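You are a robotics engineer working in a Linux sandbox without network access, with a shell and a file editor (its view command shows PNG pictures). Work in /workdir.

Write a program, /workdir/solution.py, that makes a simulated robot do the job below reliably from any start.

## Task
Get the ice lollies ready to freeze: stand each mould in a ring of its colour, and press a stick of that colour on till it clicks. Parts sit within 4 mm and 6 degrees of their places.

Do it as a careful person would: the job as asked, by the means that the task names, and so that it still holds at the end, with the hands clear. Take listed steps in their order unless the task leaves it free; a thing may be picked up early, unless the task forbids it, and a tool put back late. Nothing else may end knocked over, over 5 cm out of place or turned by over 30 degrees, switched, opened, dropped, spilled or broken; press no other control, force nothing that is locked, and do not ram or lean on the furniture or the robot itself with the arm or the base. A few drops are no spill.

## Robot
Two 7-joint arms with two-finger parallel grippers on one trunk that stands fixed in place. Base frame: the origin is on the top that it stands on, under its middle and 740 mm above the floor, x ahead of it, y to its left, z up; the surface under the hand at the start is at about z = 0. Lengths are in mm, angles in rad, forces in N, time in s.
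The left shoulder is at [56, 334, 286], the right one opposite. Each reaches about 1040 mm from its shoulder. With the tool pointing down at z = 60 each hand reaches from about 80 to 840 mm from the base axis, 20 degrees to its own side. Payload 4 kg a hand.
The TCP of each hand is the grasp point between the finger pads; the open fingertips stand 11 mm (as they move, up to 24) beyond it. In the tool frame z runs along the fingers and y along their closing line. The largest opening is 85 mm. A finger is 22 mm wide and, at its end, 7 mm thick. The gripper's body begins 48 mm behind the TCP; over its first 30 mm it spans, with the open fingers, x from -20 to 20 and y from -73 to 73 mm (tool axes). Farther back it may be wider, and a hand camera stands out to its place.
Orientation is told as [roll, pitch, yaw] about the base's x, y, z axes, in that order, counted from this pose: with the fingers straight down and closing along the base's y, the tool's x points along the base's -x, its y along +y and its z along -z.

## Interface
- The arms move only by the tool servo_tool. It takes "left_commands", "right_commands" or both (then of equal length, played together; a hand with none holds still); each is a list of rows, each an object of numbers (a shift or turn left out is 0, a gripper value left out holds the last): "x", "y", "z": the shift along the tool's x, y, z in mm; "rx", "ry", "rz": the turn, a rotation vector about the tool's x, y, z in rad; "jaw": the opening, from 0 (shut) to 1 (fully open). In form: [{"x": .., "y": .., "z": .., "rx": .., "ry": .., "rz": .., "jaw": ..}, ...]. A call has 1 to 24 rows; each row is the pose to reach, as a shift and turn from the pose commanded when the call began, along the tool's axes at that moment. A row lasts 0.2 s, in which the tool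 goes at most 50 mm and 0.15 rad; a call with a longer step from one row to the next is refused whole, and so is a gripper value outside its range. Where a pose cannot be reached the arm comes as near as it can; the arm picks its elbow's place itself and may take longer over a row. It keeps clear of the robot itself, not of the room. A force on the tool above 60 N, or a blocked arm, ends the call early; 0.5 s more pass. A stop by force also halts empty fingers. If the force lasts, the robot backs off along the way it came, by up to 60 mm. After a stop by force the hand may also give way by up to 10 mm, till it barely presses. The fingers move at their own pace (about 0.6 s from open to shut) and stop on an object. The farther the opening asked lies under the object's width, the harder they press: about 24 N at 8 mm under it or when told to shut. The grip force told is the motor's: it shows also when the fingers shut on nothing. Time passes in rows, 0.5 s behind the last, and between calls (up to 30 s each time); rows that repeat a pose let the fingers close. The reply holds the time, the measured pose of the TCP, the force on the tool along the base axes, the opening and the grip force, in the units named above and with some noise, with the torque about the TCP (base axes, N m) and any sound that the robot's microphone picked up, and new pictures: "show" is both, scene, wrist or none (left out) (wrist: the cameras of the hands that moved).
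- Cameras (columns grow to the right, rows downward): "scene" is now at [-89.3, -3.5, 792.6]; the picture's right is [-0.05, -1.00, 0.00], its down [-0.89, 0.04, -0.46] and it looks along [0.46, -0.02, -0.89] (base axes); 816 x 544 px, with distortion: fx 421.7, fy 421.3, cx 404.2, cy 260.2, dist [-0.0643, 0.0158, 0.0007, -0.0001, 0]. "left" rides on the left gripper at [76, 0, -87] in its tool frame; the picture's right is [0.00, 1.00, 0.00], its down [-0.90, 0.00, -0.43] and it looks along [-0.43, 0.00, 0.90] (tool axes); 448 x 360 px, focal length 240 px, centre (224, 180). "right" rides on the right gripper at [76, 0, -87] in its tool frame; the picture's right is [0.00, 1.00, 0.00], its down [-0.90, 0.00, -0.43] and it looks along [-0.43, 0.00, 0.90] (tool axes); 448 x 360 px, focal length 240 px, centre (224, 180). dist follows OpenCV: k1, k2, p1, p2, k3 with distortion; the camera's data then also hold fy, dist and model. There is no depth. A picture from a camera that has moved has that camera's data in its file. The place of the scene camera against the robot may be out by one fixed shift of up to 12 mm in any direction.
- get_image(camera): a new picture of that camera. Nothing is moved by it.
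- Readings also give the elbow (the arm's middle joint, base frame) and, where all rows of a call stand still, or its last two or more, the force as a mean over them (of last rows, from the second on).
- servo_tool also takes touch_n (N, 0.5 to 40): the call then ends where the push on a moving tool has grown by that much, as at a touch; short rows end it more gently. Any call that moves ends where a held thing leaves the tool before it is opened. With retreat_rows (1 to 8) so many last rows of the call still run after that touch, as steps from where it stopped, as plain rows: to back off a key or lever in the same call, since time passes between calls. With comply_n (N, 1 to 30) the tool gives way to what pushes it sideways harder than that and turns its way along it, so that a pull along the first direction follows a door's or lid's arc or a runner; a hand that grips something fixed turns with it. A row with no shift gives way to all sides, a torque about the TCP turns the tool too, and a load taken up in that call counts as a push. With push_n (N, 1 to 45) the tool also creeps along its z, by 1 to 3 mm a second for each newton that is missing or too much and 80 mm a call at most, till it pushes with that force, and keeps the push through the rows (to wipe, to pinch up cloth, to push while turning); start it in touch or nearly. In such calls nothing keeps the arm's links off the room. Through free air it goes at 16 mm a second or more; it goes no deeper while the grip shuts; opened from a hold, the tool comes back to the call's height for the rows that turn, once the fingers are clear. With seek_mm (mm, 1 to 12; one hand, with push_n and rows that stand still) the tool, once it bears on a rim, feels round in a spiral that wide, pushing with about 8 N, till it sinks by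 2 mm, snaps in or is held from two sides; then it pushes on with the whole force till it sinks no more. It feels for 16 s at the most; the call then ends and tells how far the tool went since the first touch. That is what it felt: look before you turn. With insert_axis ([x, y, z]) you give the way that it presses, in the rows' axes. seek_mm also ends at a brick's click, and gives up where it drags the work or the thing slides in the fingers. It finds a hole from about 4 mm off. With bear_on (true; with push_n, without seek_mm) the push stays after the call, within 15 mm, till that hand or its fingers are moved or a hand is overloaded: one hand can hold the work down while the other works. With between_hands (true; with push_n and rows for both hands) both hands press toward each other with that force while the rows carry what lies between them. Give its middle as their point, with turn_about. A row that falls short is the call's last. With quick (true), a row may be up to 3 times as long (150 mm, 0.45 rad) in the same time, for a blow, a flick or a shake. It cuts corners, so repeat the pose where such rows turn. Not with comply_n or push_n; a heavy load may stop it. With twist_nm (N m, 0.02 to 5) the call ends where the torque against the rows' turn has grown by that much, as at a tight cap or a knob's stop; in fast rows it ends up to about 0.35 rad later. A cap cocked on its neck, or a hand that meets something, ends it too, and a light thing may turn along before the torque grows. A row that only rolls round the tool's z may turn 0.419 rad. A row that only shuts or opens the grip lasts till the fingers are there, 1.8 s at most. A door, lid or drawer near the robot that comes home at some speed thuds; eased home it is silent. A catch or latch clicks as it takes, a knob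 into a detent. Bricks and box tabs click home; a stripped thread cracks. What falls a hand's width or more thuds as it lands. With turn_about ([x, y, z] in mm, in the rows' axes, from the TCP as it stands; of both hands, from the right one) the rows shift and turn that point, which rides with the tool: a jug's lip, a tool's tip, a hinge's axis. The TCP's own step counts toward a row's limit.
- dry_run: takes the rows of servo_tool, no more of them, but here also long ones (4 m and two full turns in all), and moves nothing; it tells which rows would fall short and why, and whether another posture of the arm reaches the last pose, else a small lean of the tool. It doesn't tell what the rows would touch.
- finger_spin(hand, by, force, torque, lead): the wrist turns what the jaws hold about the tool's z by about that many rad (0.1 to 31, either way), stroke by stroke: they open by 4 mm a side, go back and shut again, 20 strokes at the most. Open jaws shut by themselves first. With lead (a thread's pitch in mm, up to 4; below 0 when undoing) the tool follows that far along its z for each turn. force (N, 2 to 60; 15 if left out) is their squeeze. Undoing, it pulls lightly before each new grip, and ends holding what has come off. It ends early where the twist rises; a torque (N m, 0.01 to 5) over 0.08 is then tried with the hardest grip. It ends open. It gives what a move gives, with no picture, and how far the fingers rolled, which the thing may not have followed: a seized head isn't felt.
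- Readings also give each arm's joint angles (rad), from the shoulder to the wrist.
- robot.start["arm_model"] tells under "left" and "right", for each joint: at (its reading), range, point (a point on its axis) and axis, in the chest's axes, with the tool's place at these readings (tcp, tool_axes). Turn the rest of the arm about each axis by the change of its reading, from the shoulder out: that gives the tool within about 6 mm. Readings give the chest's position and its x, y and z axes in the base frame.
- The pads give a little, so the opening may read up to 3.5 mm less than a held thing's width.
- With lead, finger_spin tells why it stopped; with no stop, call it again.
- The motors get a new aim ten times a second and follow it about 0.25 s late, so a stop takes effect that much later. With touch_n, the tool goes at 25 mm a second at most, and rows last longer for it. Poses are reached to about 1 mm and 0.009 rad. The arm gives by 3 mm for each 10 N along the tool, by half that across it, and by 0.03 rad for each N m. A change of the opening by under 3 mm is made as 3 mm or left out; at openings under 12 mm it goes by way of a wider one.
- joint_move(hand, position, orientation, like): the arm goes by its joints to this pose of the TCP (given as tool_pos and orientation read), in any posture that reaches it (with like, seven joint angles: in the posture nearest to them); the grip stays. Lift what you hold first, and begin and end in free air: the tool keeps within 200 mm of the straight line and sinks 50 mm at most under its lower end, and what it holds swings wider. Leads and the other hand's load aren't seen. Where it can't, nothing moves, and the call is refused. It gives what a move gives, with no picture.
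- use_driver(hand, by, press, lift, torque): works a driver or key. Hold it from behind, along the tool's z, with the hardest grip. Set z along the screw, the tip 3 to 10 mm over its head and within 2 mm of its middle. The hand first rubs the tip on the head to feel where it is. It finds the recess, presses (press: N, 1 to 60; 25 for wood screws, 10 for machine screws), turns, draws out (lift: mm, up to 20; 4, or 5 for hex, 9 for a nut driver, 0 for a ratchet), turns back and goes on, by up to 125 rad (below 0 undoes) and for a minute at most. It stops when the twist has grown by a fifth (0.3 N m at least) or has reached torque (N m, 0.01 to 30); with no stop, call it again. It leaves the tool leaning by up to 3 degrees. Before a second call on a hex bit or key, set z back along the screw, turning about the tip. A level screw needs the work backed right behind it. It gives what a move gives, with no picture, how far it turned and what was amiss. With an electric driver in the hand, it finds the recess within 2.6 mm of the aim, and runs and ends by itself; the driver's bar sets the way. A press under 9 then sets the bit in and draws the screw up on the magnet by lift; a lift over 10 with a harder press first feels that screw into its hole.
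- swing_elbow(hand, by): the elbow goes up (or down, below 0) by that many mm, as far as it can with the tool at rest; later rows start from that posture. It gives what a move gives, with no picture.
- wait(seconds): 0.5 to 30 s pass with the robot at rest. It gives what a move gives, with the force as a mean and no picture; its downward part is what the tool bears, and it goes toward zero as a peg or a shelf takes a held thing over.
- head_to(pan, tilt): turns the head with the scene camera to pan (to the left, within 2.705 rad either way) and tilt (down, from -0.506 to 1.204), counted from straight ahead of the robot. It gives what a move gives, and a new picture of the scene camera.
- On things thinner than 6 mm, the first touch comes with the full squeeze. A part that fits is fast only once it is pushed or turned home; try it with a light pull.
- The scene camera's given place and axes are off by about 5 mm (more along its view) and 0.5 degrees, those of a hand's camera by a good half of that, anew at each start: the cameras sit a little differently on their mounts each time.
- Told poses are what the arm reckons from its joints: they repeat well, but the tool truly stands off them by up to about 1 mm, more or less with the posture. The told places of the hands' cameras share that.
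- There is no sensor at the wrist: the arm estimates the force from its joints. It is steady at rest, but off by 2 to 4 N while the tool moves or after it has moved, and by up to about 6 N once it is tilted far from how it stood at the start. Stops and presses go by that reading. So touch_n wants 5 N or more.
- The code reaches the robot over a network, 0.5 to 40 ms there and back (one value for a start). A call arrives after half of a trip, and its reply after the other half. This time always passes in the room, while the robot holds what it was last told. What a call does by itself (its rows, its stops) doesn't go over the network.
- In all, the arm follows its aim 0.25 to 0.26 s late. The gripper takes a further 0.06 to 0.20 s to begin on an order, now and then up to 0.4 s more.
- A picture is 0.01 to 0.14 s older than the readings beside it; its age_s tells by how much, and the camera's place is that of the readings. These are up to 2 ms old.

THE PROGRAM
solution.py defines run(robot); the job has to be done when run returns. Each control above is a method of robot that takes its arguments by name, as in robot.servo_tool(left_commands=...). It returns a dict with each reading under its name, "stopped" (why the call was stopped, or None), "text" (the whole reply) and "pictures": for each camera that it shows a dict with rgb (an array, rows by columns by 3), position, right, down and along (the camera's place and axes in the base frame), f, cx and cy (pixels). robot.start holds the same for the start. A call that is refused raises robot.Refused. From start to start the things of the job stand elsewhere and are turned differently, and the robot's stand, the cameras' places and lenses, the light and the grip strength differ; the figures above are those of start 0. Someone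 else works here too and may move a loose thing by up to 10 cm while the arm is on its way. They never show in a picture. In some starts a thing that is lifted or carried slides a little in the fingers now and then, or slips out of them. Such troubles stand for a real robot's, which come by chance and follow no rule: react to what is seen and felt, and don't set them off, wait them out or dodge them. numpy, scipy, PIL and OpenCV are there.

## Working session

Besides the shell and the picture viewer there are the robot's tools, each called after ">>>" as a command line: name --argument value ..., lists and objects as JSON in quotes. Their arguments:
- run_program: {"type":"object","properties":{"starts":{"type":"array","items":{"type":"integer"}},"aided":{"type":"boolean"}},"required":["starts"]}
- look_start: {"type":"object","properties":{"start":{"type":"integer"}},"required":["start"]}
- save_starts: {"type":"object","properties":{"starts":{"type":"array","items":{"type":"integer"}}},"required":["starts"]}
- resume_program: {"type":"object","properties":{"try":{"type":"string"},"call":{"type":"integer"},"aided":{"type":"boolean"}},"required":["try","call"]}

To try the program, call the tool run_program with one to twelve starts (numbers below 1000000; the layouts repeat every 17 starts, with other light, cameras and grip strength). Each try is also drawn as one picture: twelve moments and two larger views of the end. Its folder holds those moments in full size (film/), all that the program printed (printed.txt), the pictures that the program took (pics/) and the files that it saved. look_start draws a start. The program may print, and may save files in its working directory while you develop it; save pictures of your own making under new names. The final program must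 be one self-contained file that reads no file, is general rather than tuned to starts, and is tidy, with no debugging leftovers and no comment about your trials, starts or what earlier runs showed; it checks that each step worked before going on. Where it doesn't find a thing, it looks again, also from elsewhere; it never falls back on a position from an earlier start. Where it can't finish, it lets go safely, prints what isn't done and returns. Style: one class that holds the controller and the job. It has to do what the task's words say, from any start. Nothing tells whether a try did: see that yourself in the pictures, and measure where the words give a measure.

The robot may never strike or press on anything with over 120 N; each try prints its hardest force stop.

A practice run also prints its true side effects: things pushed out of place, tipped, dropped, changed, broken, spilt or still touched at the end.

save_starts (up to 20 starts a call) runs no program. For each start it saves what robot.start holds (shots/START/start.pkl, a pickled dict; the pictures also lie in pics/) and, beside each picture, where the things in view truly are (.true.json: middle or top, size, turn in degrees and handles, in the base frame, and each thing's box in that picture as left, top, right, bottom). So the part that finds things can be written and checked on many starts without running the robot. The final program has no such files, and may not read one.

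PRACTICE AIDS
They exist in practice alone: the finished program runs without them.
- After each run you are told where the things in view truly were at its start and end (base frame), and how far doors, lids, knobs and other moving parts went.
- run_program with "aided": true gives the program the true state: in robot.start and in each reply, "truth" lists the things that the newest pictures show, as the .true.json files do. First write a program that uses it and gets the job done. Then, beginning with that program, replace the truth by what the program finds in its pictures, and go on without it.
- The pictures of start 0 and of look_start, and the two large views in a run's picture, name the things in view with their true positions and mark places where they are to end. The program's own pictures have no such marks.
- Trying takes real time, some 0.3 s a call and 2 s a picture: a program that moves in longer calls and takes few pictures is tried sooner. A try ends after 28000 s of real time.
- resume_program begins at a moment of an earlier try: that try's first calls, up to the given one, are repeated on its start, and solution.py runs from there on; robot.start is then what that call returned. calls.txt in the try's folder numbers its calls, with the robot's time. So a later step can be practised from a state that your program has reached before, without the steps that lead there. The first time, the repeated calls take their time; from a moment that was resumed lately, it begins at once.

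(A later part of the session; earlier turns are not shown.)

```bash
cd /workdir && for s in 20 28 22 35 38 40; do echo "## $s"; grep -E "^[a-z_]+: |^Not done|Traceback|Error|left the tool|thud|INJECT|REFUSED|seek|pick .*(lid|body|blade)|shove" runs/015_start$s/debug.txt | cut -c1-150; done
```

```text
## 20
  pick right lid b-0 gap 20 roll -0.01 cl 6.4 cost 16.6 green stick p[484 -340 23] u[0.86 0.51 0.01] q0.91 g1.7 f0 ERR [1.0 -0.3 -0.0] -0deg
  pick right lid b-0 gap 20 roll 0.01 cl 4.4 cost 16.4 purple stick p[541 -145 23] u[0.79 0.61 -0.01] q0.92 g0.9 f0 ERR [0.7 0.4 -0.0] 0deg
    #303 joint_move REFUSED it found no way there; nothing moved left [502.8 -209.8 269.2] [0.77 0.52 -0.09 1.75 0.90 -0.10 0.43]
## 28
    #27 t69 servo_tool l {} p[447.5 308.8 191.7] F[-0.7 0.7 0.6] gap 28.4/0 stopped in row 4 (left hand): the held thing left the tool; the commanded 
take: the purple mould is not in the fingers
    #89 t162 servo_tool r {} p[287.5 243.8 229.2] F[0.0 -0.3 1.0] gap 28.1/0 stopped in row 6 (right hand): the held thing left the tool; the commande
take: the green mould is not in the fingers
    #152 t253 servo_tool l {} p[433.2 205.7 149.3] F[0.6 1.4 -0.6] gap 27.5/0 stopped in row 5 (left hand): the held thing left the tool; the commande
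take: the green mould is not in the fingers
    #168 t285 joint_move l {} p[415.6 538.2 399.7] F[-1.1 -0.6 -0.2] gap 27.5/0 stopped (left hand): the held thing left the tool; the commanded pose 
deliver: the green mould is not in the fingers
  pick left body b-85 gap 50 roll -0.00 cl 2.0 cost 34.9 purple mould p[608 471 20] u[0.96 0.25 0.09] q0.89 g1.1 f0 ERR [0.8 1.9 -0.5] -0deg
    #234 joint_move REFUSED it found no way there; nothing moved left [344.3 -383.7 372.7] [1.34 0.63 -0.13 1.53 -1.19 -0.73 0.55]
  pick right lid b-0 gap 20 roll -0.00 cl 6.3 cost 16.7 orange stick p[535 -363 23] u[0.98 -0.18 0.00] q0.94 g2.0 f0 ERR [-0.2 0.3 -0.1] -0deg
    #262 t462 servo_tool r {} p[551.1 -498.1 134.2] F[0.7 -1.3 2.6] gap 0.0/26 stopped in row 4 (right hand): the held thing left the tool; the comman
deliver: the orange stick is not in the fingers
    #268 joint_move REFUSED it found no way there; nothing moved left [651.4 360.1 245.6] [0.42 0.99 -0.02 2.04 -1.09 -1.66 0.18]
take: the purple stick is not where it was
deliver: the hand's goal has moved
deliver: the stick does not go into its mould
  pick left lid b180 gap 20 roll 0.00 cl 4.4 cost 19.5 orange stick p[209 21 23] u[-0.70 0.71 0.00] q0.94 g1.1 f0 ERR [0.3 1.1 -0.3] -0deg
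  pick left lid b180 gap 20 roll 0.01 cl 4.0 cost 18.5 green stick p[184 -196 23] u[-0.14 -0.99 0.01] q0.92 g1.3 f0 ERR [-0.3 1.2 -0.4] -0deg
    #371 t656 joint_move l {} p[194.5 -178.5 211.7] F[-0.6 0.4 1.5] gap 0.0/27 stopped (left hand): the held thing left the tool; the commanded pose i
deliver: the green stick is not in the fingers
  pick left lid b180 gap 20 roll 0.01 cl 1.0 cost 25.8 purple stick p[63 -189 23] u[-0.95 -0.30 0.01] q0.91 g1.1 f0 ERR [-1.0 2.7 -0.4] -0deg
    #411 t721 servo_tool l {} p[59.8 -181.0 173.8] F[0.7 -0.1 -0.6] gap 0.0/29 stopped in row 4 (left hand): the held thing left the tool; the command
take: the purple stick is not in the fingers
  pick left lid b180 gap 20 roll 0.33 cl 3.6 cost 24.6 purple stick p[90 -183 22] u[-0.93 -0.14 0.33] q0.93 g1.7 f0 ERR [-0.8 1.3 0.2] -0deg
  pick left lid b-0 gap 20 roll 0.48 cl 2.6 cost 23.4 green stick p[42 -153 22] u[0.86 0.17 -0.48] q0.92 g0.9 f0 ERR [0.3 -0.0 0.8] 0deg
  pick left lid b180 gap 20 roll 0.01 cl 5.2 cost 31.1 orange stick p[451 249 23] u[0.00 -1.00 0.01] q0.94 g1.0 f1 ERR [0.5 0.3 -0.2] -0deg
    #471 t820 servo_tool l {} p[450.8 246.0 211.2] F[-1.0 0.1 -1.5] gap 0.0/29 stopped in row 6 (left hand): the held thing left the tool; the command
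take: the orange stick is not in the fingers
  pick right lid b-0 gap 20 roll 0.00 cl 6.2 cost 27.7 purple stick p[402 149 23] u[-0.71 -0.71 -0.00] q0.89 g1.0 f1 ERR [0.2 1.0 -0.1] 0deg
  pick right lid b180 gap 20 roll -0.00 cl 2.4 cost 31.9 green stick p[202 -2 23] u[0.71 0.70 -0.00] q0.92 g1.0 f1 ERR [-0.3 0.7 -0.1] 0deg
    #528 t905 servo_tool r {} p[197.7 7.5 173.8] F[-0.4 -2.0 -0.1] gap 0.0/27 stopped in row 4 (right hand): the held thing left the tool; the command
take: the green stick is not in the fingers
  pick left lid b180 gap 20 roll 0.00 cl 6.4 cost 44.4 purple stick p[450 151 23] u[-0.71 -0.71 0.00] q0.93 g1.0 f2 ERR [152.0 674.9 5.0] 19deg
  pick right lid b-0 gap 20 roll -0.00 cl 6.2 cost 51.3 purple stick p[449 149 23] u[-0.70 -0.71 0.00] q0.93 g1.0 f3 ERR [0.4 -0.6 -0.0] -0deg
  pick left lid b180 gap 20 roll 0.00 cl 6.6 cost 63.2 purple stick p[404 251 23] u[-0.00 -1.00 0.00] q0.91 g1.0 f4 ERR [0.7 1.3 -0.0] -0deg
    #629 t1064 joint_move l {} p[500.1 197.7 212.7] F[-0.6 0.4 0.3] gap 0.0/26  ['heard: thud']
deliver: the purple stick is not in the fingers
  pick left lid b180 gap 20 roll 0.00 cl 6.4 cost 16.9 purple stick p[495 197 23] u[-0.01 -1.00 0.00] q0.92 g2.1 f0 ERR [-0.8 1.1 -0.0] -0deg
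  pick left lid b180 gap 20 roll 0.01 cl 6.4 cost 25.6 purple stick p[501 199 23] u[-0.00 -1.00 0.01] q0.93 g1.0 f1 ERR [-0.2 -0.1 -0.1] -0deg
  pick left lid b180 gap 20 roll 0.00 cl 6.5 cost 39.5 purple stick p[500 199 23] u[-0.00 -1.00 0.00] q0.93 g1.0 f2 ERR [0.5 -0.7 -0.0] -0deg
## 22
    #73 t133 joint_move l {} p[467.0 122.2 240.3] F[0.3 -2.2 -1.3] gap 28.3/0 stopped (left hand): the held thing left the tool; the commanded pose is
deliver: the green mould is not in the fingers
    #92 t169 servo_tool r {} p[316.6 169.5 227.8] F[1.7 2.1 -0.3] gap 28.3/0 stopped in row 6 (right hand): the held thing left the tool; the commande
take: the orange mould is not in the fingers
  pick left body b85 gap 50 roll 0.00 cl 2.0 cost 30.4 green mould p[595 293 20] u[0.95 0.31 0.09] q0.87 g1.8 f0 ERR [2.6 -3.1 -0.2] 0deg
  pick right lid b-0 gap 20 roll 0.01 cl 6.5 cost 16.4 purple stick p[355 -460 23] u[1.00 -0.03 -0.01] q0.93 g2.3 f0 ERR [-2.2 0.5 0.1] 1deg
  pick right lid b180 gap 20 roll 0.00 cl 4.4 cost 16.1 orange stick p[505 -340 23] u[1.00 0.05 0.00] q0.87 g1.2 f0 ERR [-1.3 -1.0 -0.2] -0deg
  pick right lid b-0 gap 20 roll -0.00 cl 4.5 cost 15.5 purple stick p[206 -3 23] u[-0.78 -0.62 0.00] q0.91 g1.1 f0 ERR [-0.3 0.2 -0.1] -0deg
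  pick left lid b-0 gap 20 roll -0.00 cl 2.8 cost 17.5 green stick p[220 -156 23] u[0.51 -0.86 0.00] q0.92 g0.9 f0 ERR [0.1 0.1 -0.1] -0deg
  INJECT over [np.float64(-45.0), np.float64(34.0), 10, 0.03]
    #321 t553 servo_tool l {} p[319.7 -7.0 277.7] F[-0.6 -0.6 0.6] gap 70.3/0  ['heard: thud']
deliver: the purple stick is not in the fingers
  pick left lid b-0 gap 20 roll 0.48 cl 4.8 cost 24.6 purple stick p[188 73 22] u[0.40 -0.78 -0.48] q0.93 g1.0 f0 ERR [0.3 0.4 1.0] 1deg
  pick left lid b-0 gap 20 roll -0.00 cl 2.6 cost 27.9 green stick p[148 -54 23] u[0.69 -0.72 0.00] q0.92 g0.7 f1 ERR [-0.1 1.1 -0.0] -0deg
  pick right lid b180 gap 20 roll -0.00 cl 3.9 cost 31.1 purple stick p[351 148 23] u[1.00 0.01 -0.00] q0.92 g1.0 f1 ERR [-0.9 -0.7 -0.0] 0deg
deliver: the purple stick is not in the fingers
  pick right lid b-0 gap 20 roll 0.01 cl 5.3 cost 32.6 purple stick p[247 199 23] u[0.00 -1.00 -0.01] q0.88 g0.8 f1 ERR [0.7 -1.6 -0.1] 0deg
    #473 t792 servo_tool r {} p[256.6 194.8 209.6] F[-2.4 4.9 -0.1] gap 0.0/22 stopped in row 6 (right hand): the held thing left the tool; the comman
take: the purple stick is not in the fingers
  pick left lid b-0 gap 20 roll 0.46 cl 4.2 cost 24.5 purple stick p[483 173 23] u[-0.63 0.63 -0.46] q0.89 g2.6 f0 ERR [0.7 -2.2 0.8] -1deg
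  pick left lid b-0 gap 20 roll -0.00 cl 6.5 cost 25.1 purple stick p[454 350 23] u[0.01 1.00 0.00] q0.92 g1.0 f1 ERR [-0.6 0.8 -0.1] -0deg
  pick left lid b-0 gap 20 roll 0.00 cl 5.6 cost 39.8 purple stick p[450 300 23] u[0.00 1.00 -0.00] q0.93 g1.0 f2 ERR [-0.2 0.7 -0.0] 0deg
  pick left lid b-0 gap 20 roll -0.01 cl 1.3 cost 42.5 green stick p[149 -0 23] u[0.70 -0.72 0.01] q0.90 g0.9 f2 ERR [-0.7 0.2 -0.1] -0deg
  pick right lid b180 gap 20 roll -0.01 cl 2.5 cost 53.4 purple stick p[403 300 23] u[-0.01 1.00 -0.01] q0.90 g1.0 f3 ERR [-0.2 -0.3 -0.0] 1deg
  pick right lid b-0 gap 20 roll -0.01 cl 4.0 cost 54.8 green stick p[448 152 23] u[0.71 0.71 0.01] q0.90 g1.0 f3 ERR [-1.6 -0.8 -0.1] -0deg
take: the right arm has no free way
  pick left lid b-0 gap 20 roll -0.01 cl 5.6 cost 58.4 green stick p[448 152 23] u[0.71 0.71 0.01] q0.90 g1.0 f4 ERR [-1.6 -0.8 -0.1] -0deg
  pick right lid b180 gap 20 roll -0.00 cl 6.0 cost 76.4 green stick p[499 153 23] u[0.70 0.71 -0.00] q0.82 g1.0 f5 ERR [-0.2 0.4 0.0] 0deg
  pick right lid b180 gap 20 roll 0.01 cl 6.1 cost 83.8 green stick p[348 252 23] u[0.71 0.70 0.01] q0.93 g0.9 f6 ERR [0.1 -0.9 -0.1] -0deg
  pick right lid b-0 gap 20 roll -0.00 cl 5.6 cost 97.2 green stick p[398 203 23] u[0.71 0.70 0.00] q0.94 g1.0 f7 ERR [-0.3 -1.2 -0.0] -0deg
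Not done: one green mould has no stick clicked on
## 35
  pick right lid b180 gap 20 roll 0.01 cl 6.5 cost 16.0 orange stick p[456 -344 23] u[-0.62 -0.79 0.01] q0.93 g2.6 f0 ERR [-3.5 -1.7 -0.1] -0deg
  pick right lid b180 gap 20 roll -0.01 cl 5.3 cost 17.3 purple stick p[420 -227 23] u[0.58 -0.82 -0.01] q0.92 g1.4 f0 ERR [-0.4 -1.1 -0.0] 0deg
  pick left lid b-0 gap 20 roll -0.01 cl 2.9 cost 19.7 purple stick p[158 -181 23] u[0.69 0.72 0.01] q0.88 g1.1 f0 ERR [-193.1 -399.5 -0.5] -0deg
  pick right lid b180 gap 20 roll 0.32 cl 3.0 cost 24.5 green stick p[263 -466 22] u[-0.47 0.82 0.32] q0.81 g0.8 f0 ERR [-1.6 -0.1 -0.0] 0deg
  pick left lid b-0 gap 20 roll -0.00 cl 5.3 cost 29.4 purple stick p[451 -201 23] u[-0.00 1.00 0.00] q0.89 g1.0 f1 ERR [-1.8 -0.1 -0.0] -0deg
  INJECT over [np.float64(30.0), np.float64(-56.0), 10, -0.03]
    #312 t518 servo_tool l {} p[303.3 -103.3 277.9] F[0.5 -0.3 1.5] gap 69.7/0  ['heard: thud']
deliver: the purple stick is not in the fingers
  pick right lid b180 gap 20 roll 0.01 cl 3.9 cost 29.9 orange stick p[501 -404 23] u[-0.71 -0.70 0.01] q0.93 g1.0 f1 ERR [-1.3 -1.0 -0.4] -0deg
  pick right lid b-0 gap 20 roll 0.01 cl 5.0 cost 31.0 green stick p[599 -451 23] u[-0.71 0.71 -0.01] q0.90 g1.0 f1 ERR [-2.0 -1.6 -0.1] 0deg
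  pick left lid b-0 gap 20 roll -0.01 cl 5.1 cost 41.7 purple stick p[455 -201 23] u[0.00 1.00 0.01] q0.93 g0.9 f2 ERR [-0.4 -0.8 -0.2] -0deg
  pick right lid b-0 gap 20 roll -0.00 cl 3.6 cost 38.5 green stick p[550 -349 23] u[-0.71 0.70 0.00] q0.88 g1.0 f2 ERR [-2.2 -0.3 -0.2] -0deg
## 38
  INJECT over [np.float64(12.0), np.float64(58.0), 10, 0.08]
    #173 t286 servo_tool l {} p[385.8 148.8 277.8] F[-1.1 -1.2 0.5] gap 70.4/0  ['heard: thud']
deliver: the purple stick is not in the fingers
  pick left lid b-0 gap 20 roll -0.00 cl 3.1 cost 16.8 purple stick p[474 -47 22] u[0.55 0.84 0.00] q0.92 g1.1 f0 ERR [0.9 -0.0 -0.5] -0deg
take: the purple stick is not where it was
  pick right lid b-0 gap 20 roll -0.01 cl 6.0 cost 16.9 green stick p[398 -348 23] u[0.99 -0.11 0.01] q0.93 g1.7 f0 ERR [0.7 -0.3 -0.2] -1deg
  pick right lid b-0 gap 20 roll -0.02 cl 2.4 cost 17.4 orange stick p[211 -95 23] u[-0.80 0.60 0.02] q0.94 g1.5 f0 ERR [0.2 1.6 -0.4] -1deg
  pick left lid b180 gap 20 roll 0.00 cl 3.9 cost 20.9 green stick p[113 -211 23] u[-0.77 0.64 0.00] q0.91 g1.3 f0 ERR [-1.7 1.8 -0.3] -0deg
  pick right lid b180 gap 20 roll 0.32 cl 2.7 cost 21.0 purple stick p[529 23 22] u[0.61 0.72 0.32] q0.90 g2.2 f0 ERR [-0.1 0.9 0.3] 0deg
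  pick left lid b180 gap 20 roll 0.01 cl 1.5 cost 21.8 orange stick p[133 39 23] u[-0.95 -0.32 0.01] q0.95 g1.1 f0 ERR [-0.2 2.1 -0.5] -0deg
  pick right lid b180 gap 20 roll 0.35 cl 1.6 cost 26.5 purple stick p[411 114 72] u[0.81 -0.48 0.35] q0.90 g2.0 f0 ERR [5.2 2.8 -8.0] 9deg
take: the purple stick is not where it was
  pick right lid b-0 gap 20 roll 0.01 cl 5.7 cost 29.9 orange stick p[599 -250 23] u[-1.00 0.00 -0.01] q0.94 g1.0 f1 ERR [-1.9 1.0 -0.1] 0deg
  pick right lid b-0 gap 20 roll -0.00 cl 2.8 cost 28.8 orange stick p[147 -146 23] u[-1.00 0.01 0.00] q0.95 g1.0 f1 ERR [-0.9 1.8 -0.1] -0deg
  pick right lid b-0 gap 20 roll -0.00 cl 6.1 cost 38.3 orange stick p[600 -200 23] u[-1.00 0.01 0.00] q0.94 g1.0 f2 ERR [362.4 -461.7 -0.0] -0deg
  pick left lid b180 gap 20 roll -0.00 cl 4.0 cost 37.3 orange stick p[249 252 23] u[-0.00 -1.00 -0.00] q0.94 g1.0 f2 ERR [0.4 1.6 0.0] 0deg
  pick right lid b-0 gap 20 roll -0.36 cl 1.6 cost 41.4 purple stick p[412 114 72] u[0.80 -0.48 0.36] q0.91 g2.0 f1 ERR [5.4 2.9 -8.1] 8deg
    #439 t779 servo_tool l {'push_n': 20.0, 'seek_mm': 8.0, 'insert_axis': [0.5044787384150097, 5.94262170975639e-17, 0.8634241150716145]} p[444.8 90.
## 40
  pick right lid b-0 gap 20 roll 0.01 cl 6.2 cost 16.1 purple stick p[423 47 23] u[-0.96 -0.29 -0.01] q0.92 g1.2 f0 ERR [0.1 0.0 0.0] 1deg
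  pick right lid b180 gap 20 roll -0.00 cl 4.8 cost 15.5 green stick p[503 -40 23] u[1.00 -0.10 -0.00] q0.93 g1.3 f0 ERR [-0.6 -0.2 -0.0] 0deg
  pick left lid b-0 gap 20 roll 0.01 cl 4.0 cost 18.8 green stick p[195 -64 23] u[0.85 0.53 -0.01] q0.90 g0.8 f0 ERR [0.3 -0.7 -0.2] 0deg
  INJECT over [np.float64(39.0), np.float64(-33.0), 10, -0.04]
    #297 t492 servo_tool l {} p[287.6 24.3 278.2] F[3.2 2.6 1.0] gap 69.9/0  ['heard: thud']
deliver: the purple stick is not in the fingers
  pick right lid b-0 gap 20 roll 0.00 cl 3.4 cost 30.5 green stick p[451 199 23] u[0.70 0.71 -0.00] q0.91 g0.8 f1 ERR [-0.3 0.2 -0.2] 0deg
  pick left lid b180 gap 20 roll -0.00 cl 6.4 cost 40.5 green stick p[398 147 23] u[0.71 -0.70 -0.00] q0.94 g1.0 f2 ERR [-0.3 -0.5 -0.0] 0deg
  pick left lid b180 gap 20 roll 0.00 cl 6.0 cost 46.1 green stick p[397 198 23] u[0.71 -0.71 0.00] q0.93 g1.0 f3 ERR [-0.8 1.4 -0.0] -0deg
  pick left lid b180 gap 20 roll -0.00 cl 6.0 cost 57.3 green stick p[399 199 23] u[0.71 -0.71 -0.00] q0.94 g1.0 f4 ERR [0.1 0.6 -0.0] 0deg
  pick right lid b-0 gap 20 roll 0.01 cl 4.7 cost 80.7 green stick p[453 199 23] u[0.00 -1.00 -0.01] q0.94 g1.0 f5 ERR [-0.4 0.8 0.0] 0deg
```

```bash
cd /workdir; wc -l src/*.py dev/harness.py; cat dev/build.sh; cat dev/harness.py
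```

```text
    82 src/00_head.py
    18 src/05_init.py
    79 src/10_geom.py
   324 src/20_vision.py
   140 src/30_things.py
   198 src/35_world.py
   144 src/40_arm.py
   302 src/50_plan.py
   127 src/60_move.py
   365 src/70_job.py
   155 dev/harness.py
  1934 total
#!/bin/bash
cd /workdir; cat src/*.py > dev/core.py
if [ "$1" = final ]; then cp dev/core.py solution.py; elif [ "$1" = debug ]; then cat dev/core.py dev/harness.py > solution.py; fi


# ======================================================================= debug harness (never in the final file)
import pickle, time, traceback, functools


def _true_pose(t):
    c = np.array(t['centre']); tilt = np.radians(t['tilt']); yaw = np.radians(t['yaw'])
    u = np.array([-np.cos(yaw) * np.sin(tilt), -np.sin(yaw) * np.sin(tilt), np.cos(tilt)])
    return (c + u * (40 if 'mould' in t['name'] else 11.5)), u


def _f(v, n=1):
    return '[' + ' '.join(('%.' + str(n) + 'f') % x for x in np.ravel(v)) + ']'


INJECT = {}
DROPS = 1
LYING_GRIPS['lid'] = ((20.0, 8.0, -12), (13.0, 5.0, 0))


def plan_drops(robot):
    rng = np.random.default_rng(int(robot.start['pictures']['scene']['rgb'].sum()) + 1)
    for n in rng.choice(np.arange(7, 15), DROPS, replace=False):
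        INJECT[int(n), 'over'] = [*rng.uniform(-60, 60, 2).round(), 10, round(rng.uniform(-.25, .25), 2)]


class Spy:
    def __init__(s, robot):
        s.robot = robot; s.start = robot.start; s.Refused = robot.Refused; s.n = 0; s.log = []; s.truth = robot.start.get('truth'); s.pics = 0; s.t = 0

    def __getattr__(s, name):
        def call(**k):
            s.n += 1
            try:
                r = getattr(s.robot, name)(**k)
            except s.Refused as e:
                print('    #%d %s REFUSED %s' % (s.n, name, e), k.get('hand'), _f(k.get('position', [])), _f(k.get('like', []), 2)); s.log.append((s.n, name, k, {'refused': str(e), 'pictures': {}})); raise
            if r.get('truth'): s.truth = r['truth']
            s.t = r.get('t', s.t)
            s.log.append((s.n, name, k, {**r, 'pictures': {c: {a: b for a, b in p.items() if a != 'rgb'} for c, p in r.get('pictures', {}).items()}}))
            extra = [l for l in r['text'].splitlines() if l.startswith(('heard', 'seek', 'note', 'went'))]
            if name == 'get_image':
                s.pics += 1
            elif r.get('stopped') or extra or k.get('touch_n') or k.get('push_n') or any('jaw' in row for h in HANDS for row in k.get(h + '_commands', [])):
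                h = k.get('hand') or ('left' if 'left_commands' in k else 'right')
                print('    #%d t%.0f %s %s %s p%s F%s gap %.1f/%.0f %s %s' % (s.n, s.t, name, h[0], {a: b for a, b in k.items() if 'commands' not in a and a not in ('like', 'position', 'orientation', 'hand')},
                      _f(r[h + '_tool_pos']), _f(r[h + '_ft_force']), r[h + '_finger_gap'], r[h + '_grasp_force'], (r.get('stopped') or '')[:110], extra or ''))
            return r
        return call


class Debug(LollyJob):
    def vs(s, thing, p=None):
        T = [t for t in s.robot.truth or [] if t['name'] == thing.colour + ' lolly ' + thing.kind]
        p = thing.p if p is None else p
        if not T: return ''
        c = p - thing.u * (40 if thing.kind == 'mould' else 11.5)
        t = min(T, key=lambda t: np.linalg.norm(c - t['centre']))
        return 'ERR %s %.0fdeg' % (_f(c - t['centre']), np.degrees(np.arccos(np.clip(thing.u[2], -1, 1))) - t['tilt'])

    def desc(s, t):
        return '%s %s p%s u%s q%.2f g%.1f f%d%s %s' % (t.colour, t.kind, _f(t.p, 0), _f(t.u, 2), getattr(t, 'quality', 0), getattr(t, 'grain', 0), t.failures, ' LEAN' * getattr(t, 'leaning', 0), s.vs(t))

    def piece_vs(s, name, place):
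        T = [t for t in s.robot.truth or [] if t['name'].endswith(name)]
        if not T or place is None: return ''
        return '%sERR %s %.1f' % (name, _f(place[:2] - T[0]['centre'][:2]), (np.degrees(place[2]) - T[0]['yaw'] + 90) % 180 - 90)

    def take_view(s, camera):
        v = super().take_view(camera); L = s.load
        s.robot.log[-1][3].update(state={a: b for a, b in s.state.items() if a not in ('pictures', 'truth')}, correction=s.correction[camera].copy(), stand=None if s.stand is None else s.stand.copy(), holder=s.holder, leaflet=s.leaflet, wall=s.wall, ring_colours=s.ring_colours,
                                  things=[{a: b for a, b in vars(t).items() if a != 'view'} for t in s.things], balance=s.balance, covariances=dict(s.covariances))
        if L: s.robot.log[-1][3]['load'] = dict(kind=L.thing.kind, colour=L.thing.colour, p=L.grip.p.copy(), u=L.grip.u.copy(), part=L.grip.part, hand=L.hand, station=L.grip.station, covariance=L.covariance)
        return v

    def attempt(s, step, *a):
        print('== #%d t%.0f %s' % (s.robot.n, s.robot.t, step.__name__), [x for x in a if isinstance(x, str)] or '')
        return super().attempt(step, *a)

    def fit_mount(s, views, *a):
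        ok = super().fit_mount(views, *a); c = s.correction[views[0].camera]
        print('  mount', views[0].camera, ok, _f(c[:3]), _f(c[3:] * 1000), 'stand', _f(s.stand, 2), s.piece_vs('stand', s.stand))
        return ok

    def get_bearings(s):
        super().get_bearings()
        print('  holder', s.holder, s.piece_vs('holder', s.holder), 'leaflet', s.leaflet, 'wall', s.wall, s.ring_colours)
        for t in s.things: print('  ', s.desc(t))

    def look(s, camera):
        before = list(s.things); old = {'stand': s.stand, 'holder': s.holder}
        v = super().look(camera)
        for t in s.things:
            if not any(t is o for o in before) and before: print('  #%d %s NEW' % (s.robot.n, camera), s.desc(t))
        for t in before:
            if not any(t is o for o in s.things): print('  #%d %s GONE' % (s.robot.n, camera), s.desc(t))
        for name, was in old.items():
            now = getattr(s, name)
            if was is not None and np.linalg.norm(now[:2] - was[:2]) > 2: print('  #%d %s %s MOVED %s' % (s.robot.n, camera, name, _f(now - was, 2)), s.piece_vs(name, now))
        return v

    takes = 0

    def take(s, pick):
        g = pick.grip
        print('  pick', pick.hand, g.part, 'b%.0f gap %.0f roll %.2f cl %.1f cost %.1f' % (np.degrees(np.arctan2(g.u[0], -g.u[2])), pick.gap, pick.R[2, 1], pick.clearance, pick.cost), s.desc(pick.thing))
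        super().take(pick)
        s.takes += 1
        s.inject('lifted')

    def shove(s, v):
        print('  shove', v.hand, 'from', _f(v.p), 'to', _f(v.goal), 'cl %.1f' % v.clearance, s.desc(v.thing))
        super().shove(v)

    def inject(s, when):
        how = INJECT.get((s.takes, when))
        if how is not None and s.load:
            del INJECT[s.takes, when]
            hand = s.load.hand; p, R = s.pose(hand); print('  INJECT', when, how)
            s.move(hand, p + how[:3], s.turn(np.array([how[3], 0, 0])) @ R)
            s.set_jaws(hand, 70.0); s.set_jaws(hand, 28.0 if s.load.thing.kind == 'mould' else 0.0)
            s.check_load()

    def aim(s, visit, p, u, grip, ignore, *a, **k):
        if s.load:
            m = s.seated('mould', visit.ring)
            print('  #%d aim ring %s cost %.1f goal%s seat%s' % (s.robot.n, visit.ring, visit.cost, _f(p), _f(p - s.seat(visit.ring))), s.vs(m, p) if m else '', s.piece_vs('stand', s.stand), 'held', s.vs(s.load.thing))
            s.inject('over')
        else:
            print('  #%d aim' % s.robot.n, s.desc(ignore), s.piece_vs('holder', s.holder))
        return super().aim(visit, p, u, grip, ignore, *a, **k)

    def refit_grip(s, view):
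        g = s.load.grip; p0, u0 = g.p.copy(), g.u.copy(); before = s.vs(s.load.thing)
        super().refit_grip(view)
        if np.abs(g.p - p0).max() > 1e-6:
            print('  #%d grip dp%s du %.1fdeg  before %s' % (s.robot.n, _f(g.p - p0), np.degrees(np.arctan2(g.u[0], -g.u[2]) - np.arctan2(u0[0], -u0[2])), before))

    def read_ring(s, view, ring):
        r = super().read_ring(view, ring)
        print('  #%d ring %d reads %s' % (s.robot.n, ring, r[0]))
        return r


def run(robot):
    spy = Spy(robot); t0 = time.time(); plan_drops(robot)
    with open('debug.txt', 'w') as f, contextlib.redirect_stdout(f):
        try:
            Debug(spy).run()
        except Exception:
            print(traceback.format_exc())
        print('END t %.0f calls %d pics %d real %.0f cpu %.0f' % (spy.t, spy.n, spy.pics, time.time() - t0, time.process_time()))
    print(''.join(l for l in open('debug.txt') if l.startswith(('Not', 'END', 'Trace'))))
    pickle.dump([(0, 'start', {}, {**robot.start, 'pictures': {c: {a: b for a, b in p.items() if a != 'rgb'} for c, p in robot.start['pictures'].items()}})] + spy.log, open('log.pkl', 'wb'))
```

```bash
cd /workdir; cat src/00_head.py src/05_init.py src/10_geom.py
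```

```text
"""Stand six ice-lolly moulds in the rings of their colours and click a stick onto each.

Lengths are in mm and angles in rad, in the robot's base frame. Moulds and sticks are solids
of revolution, told by a point p and an axis u. A mould's point is the middle of its mouth,
a stick's the middle of the underside of its lid, and u points up when they are in place.
A step that does not work raises RuntimeError; the job then looks again and plans anew.
"""
import contextlib
import heapq
import itertools
from types import SimpleNamespace

import cv2
import numpy as np
from scipy.spatial.transform import Rotation

UP = np.array([0.0, 0.0, 1.0])
TOOL_DOWN = np.diag([-1.0, 1.0, -1.0])
HANDS = ("left", "right")
OTHER = {"left": "right", "right": "left"}
KINDS = ("mould", "stick")
COLOURS = ("green", "purple", "orange")

# Solids are stacks of frusta: (from, to, radius at from, radius at to) along the axis.
RIM, BODY, JUICE = (-8.0, 0.0, 19.5, 19.5), (-80.0, -8.0, 12.0, 16.3), (-78.0, -13.0, 11.0, 15.0)
BLADE, PLUG, LID = (-59.0, -7.0, 3.3, 3.3), (-7.0, 0.0, 12.6, 13.7), (0.0, 5.0, 22.0, 23.2)
HANDLE, HANDLE_END = (5.0, 31.0, 6.9, 6.9), (31.0, 36.3, 6.9, 5.2)
RING = (0.0, 0.0, 28.0, 28.0)
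SOLID = {"mould": (RIM, BODY), "stick": (BLADE, PLUG, LID, HANDLE, HANDLE_END)}
# The parts whose colour shows: of any thing, and of one that stands upright on or in something.
COLOURED = {"mould": (RIM, JUICE), "stick": SOLID["stick"]}
COLOURED_TOP = {"mould": (RIM,), "stick": (PLUG, LID, HANDLE, HANDLE_END)}
LYING_SLOPE = {"mould": 0.104, "stick": 0.0}
# How things rest: kind, slope of the axis, height of the point over the table, over the stand and over
# the holder, and how unusual that is. A lying stick rests on its lid's edge, and on neither end or on one.
RESTS = (("stick", np.pi / 2, (None, 64.0, 68.0), -0.06),
         ("mould", np.pi / 2, (80.0, 85.0, 140.0), 0.0),
         ("stick", 0.0, (23.0, 73.0, 83.0), 0.0),
         ("stick", 0.32, (22.0, 72.0, 82.0), 0.04),
         ("stick", -0.48, (22.5, 72.5, 82.5), 0.04),
         ("mould", LYING_SLOPE["mould"], (20.2, 70.2, 80.2), 0.06),
         ("stick", np.pi / 2, (None, 90.0, None), 0.06),
         ("stick", -np.pi / 2, (37.0, None, 97.0), 0.08),
         ("mould", -np.pi / 2, (0.01, None, None), 0.12))

RING_PLACES = np.array([(x, y) for y in (-35.0, 35.0) for x in (-70.0, 0.0, 70.0)])
STAND_SIZE = np.array([220.0, 144.0, 50.0])
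SEAT_HEIGHT = 85.0
TABLE_MIDDLE, TABLE_SIZE = np.array([410.0, 0.0]), np.array([1000.0, 1400.0])
HOLDER_SIZE = np.array([200.0, 130.0, 60.0])
LEAFLET_WIDTH, LEAFLET_LENGTH, LEAFLET_LEAN = 420.0, 305.0, 0.52

# The parts that can be gripped. A thing held by any but the first has to be laid down and taken again.
PARTS = {"mould": ("rim", "body"), "stick": ("handle", "blade", "lid")}
GRIP_WIDTH = {"rim": 39.0, "body": 30.0, "handle": 14.0, "blade": 7.0, "lid": 5.0}
# For each part: the opening, how far behind the fingertips the axis or the lid's edge lies, and a cost.
UPRIGHT_GRIPS = {"rim": ((58.0, 20.0, 0), (49.0, 20.0, 8)), "handle": ((36.0, 12.0, 0), (24.0, 8.0, 8))}
LYING_GRIPS = {"rim": ((58.0, 10.0, 0), (49.0, 8.0, 8)), "handle": UPRIGHT_GRIPS["handle"],
               "body": ((50.0, 8.0, 0), (40.0, 6.0, 8)), "blade": ((24.0, 9.0, 0), (16.0, 6.0, 8)),
               "lid": ((20.0, 8.0, 12), (13.0, 5.0, 18))}
# Costs of the angles, in degrees, between the fingers and the axis; below 0 the camera is on the low side.
UPRIGHT_TILTS = {0: 0, -15: 2, 15: 2, -30: 4, 30: 4, -45: 7, 45: 7}
CROSSWISE_TILTS = {-85: 0, 85: 0, -110: 1, 110: 1, -65: 3, 65: 3, -135: 4, 135: 4}
LYING_TILTS = {"rim": {-45: 0, 45: 0, -30: 1, 30: 1, -60: 3, 60: 3, -75: 8, 75: 8, -90: 12, 90: 12},
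               "handle": {-45: 0, -30: 1, -60: 4, 45: 7, 60: 8, -72: 8, 72: 11, -85: 12, 85: 14},
               "body": CROSSWISE_TILTS, "blade": CROSSWISE_TILTS, "lid": {-90: 0, 90: 0}}
REGRIP_COST = 26.0
SHOVE = 40.0
FULL_OPENING, RELEASE_OPENING = 85.0, 58.0

# The arms travel above everything on the table, and come straight down by LIFT to work.
TRAVEL_FLOOR, LIFT = 125.0, 150.0
# Clearances count in comfortable margins; this share of one is the least that is accepted.
TIGHT = 0.35
# A shift by REACH_UNIT counts like a turn by one rad. In these units, routes keep an agility of AGILE.
REACH_UNIT, AGILE = 300.0, 0.1

PLAN_ORIGIN, PLAN_STEP, PLAN_CELLS = np.array([-200.0, -900.0]), 5.0, (270, 360)


class LollyJob:
    """The controller and the job."""

    def __init__(self, robot):
        self.robot = robot
        self.state = robot.start
        self.arms = {hand: self.read_arm(hand) for hand in HANDS}
        self.head = np.array(robot.start["pictures"]["scene"]["position"], float)
        self.balance = {camera: self.table_chroma(picture["rgb"])
                        for camera, picture in robot.start["pictures"].items()}
        self.correction = {camera: np.zeros(6) for camera in self.balance}
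        self.cells = np.column_stack(self.grid(*map(np.arange, PLAN_CELLS))) * PLAN_STEP + PLAN_ORIGIN
        self.doubt = np.ones(len(self.cells))
        self.stand = self.ring_colours = self.holder = self.leaflet = self.wall = None
        self.covariances = {}
        self.things = []
        self.load = None
        self.clicks = 0
        self.rings_in_doubt = False
        self.random = np.random.default_rng(0)
    # ------------------------------------------------------------------ geometry

    @staticmethod
    def unit(v):
        return v / np.maximum(np.linalg.norm(v, axis=-1, keepdims=True), 1e-9)

    @staticmethod
    def turn(vector):
        """Rotation matrices of rotation vectors."""
        return Rotation.from_rotvec(vector).as_matrix()

    @staticmethod
    def grid(*values):
        """Every combination of the values, one array for each argument."""
        return [axis.ravel() for axis in np.meshgrid(*values, indexing="ij")]

    @staticmethod
    def heading(yaw, slope=0.0):
        yaw, slope = np.broadcast_arrays(yaw, slope)
        return np.stack([np.cos(yaw) * np.cos(slope), np.sin(yaw) * np.cos(slope), np.sin(slope)], -1)

    @staticmethod
    def depth_below(kind, u):
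        """How far a solid reaches below its point when its axis is u."""
        rise = np.asarray(u)[..., 2]
        flat = np.sqrt(np.maximum(1 - rise ** 2, 0))
        return np.max([part[2 + end] * flat - part[end] * rise for part in SOLID[kind] for end in (0, 1)], axis=0)

    @staticmethod
    def variances(*spreads):
        """The covariance of independent parameters."""
        return np.diag(np.square(np.hstack(spreads).astype(float)))

    @staticmethod
    def merge(old, old_covariance, new, new_covariance):
        """Join two estimates and their covariances; if they cannot both be right, the new one counts."""
        weight = np.linalg.inv(old_covariance + new_covariance)
        if (new - old) @ weight @ (new - old) > 14:
            return new, new_covariance
        return old + old_covariance @ weight @ (new - old), old_covariance @ weight @ new_covariance

    def ring_centres(self, stand):
        """The six rings of a stand at (x, y, yaw)."""
        local = np.column_stack([RING_PLACES, np.full(6, STAND_SIZE[2])])
        return local @ self.turn(stand[2] * UP).T + [stand[0], stand[1], 0]

    @staticmethod
    def is_over(place, size, points):
        """Which points lie over the footprint of a box that stands at (x, y, yaw)."""
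        x, y, cos, sin = points[..., 0] - place[0], points[..., 1] - place[1], np.cos(place[2]), np.sin(place[2])
        return (np.abs(x * cos + y * sin) < size[0] / 2) & (np.abs(y * cos - x * sin) < size[1] / 2)

    def box(self, place, size, margin=0.0):
        """Centre, axes and half sizes of a box that stands at (x, y, yaw)."""
        return np.array([place[0], place[1], size[2] / 2]), self.turn(place[2] * UP), size / 2 + margin

    def leaflet_box(self, margin=0.0):
        axes = self.turn(self.leaflet[2] * UP) @ self.turn([0, LEAFLET_LEAN, 0])
        half = np.array([50, LEAFLET_WIDTH / 2, LEAFLET_LENGTH / 2])
        return np.array([*self.leaflet[:2], 0]) + axes @ (half * [1, 0, 1]), axes, half + margin

    def furniture(self):
        """Place and size of the stand and the holder, as far as they have been found."""
        return [(place, size) for place, size in ((self.stand, STAND_SIZE), (self.holder, HOLDER_SIZE))
                if place is not None]

    def floor_under(self, points):
        """Height of what carries a thing at these points: table, stand or holder."""
        return np.max([size[2] * self.is_over(place, size, points) for place, size in self.furniture()], axis=0)

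    def on_table(self, points, margin):
        return (np.abs(points[..., :2] - TABLE_MIDDLE) < TABLE_SIZE / 2 - margin).all(-1) & (self.before_wall(points) > margin)

    def before_wall(self, points):
        """How far points lie on our side of the wall."""
        if self.wall is None:
            return np.full(points.shape[:-1], np.inf)
        return (self.wall[:2] - points[..., :2]) @ self.heading(self.wall[2])[:2]
```

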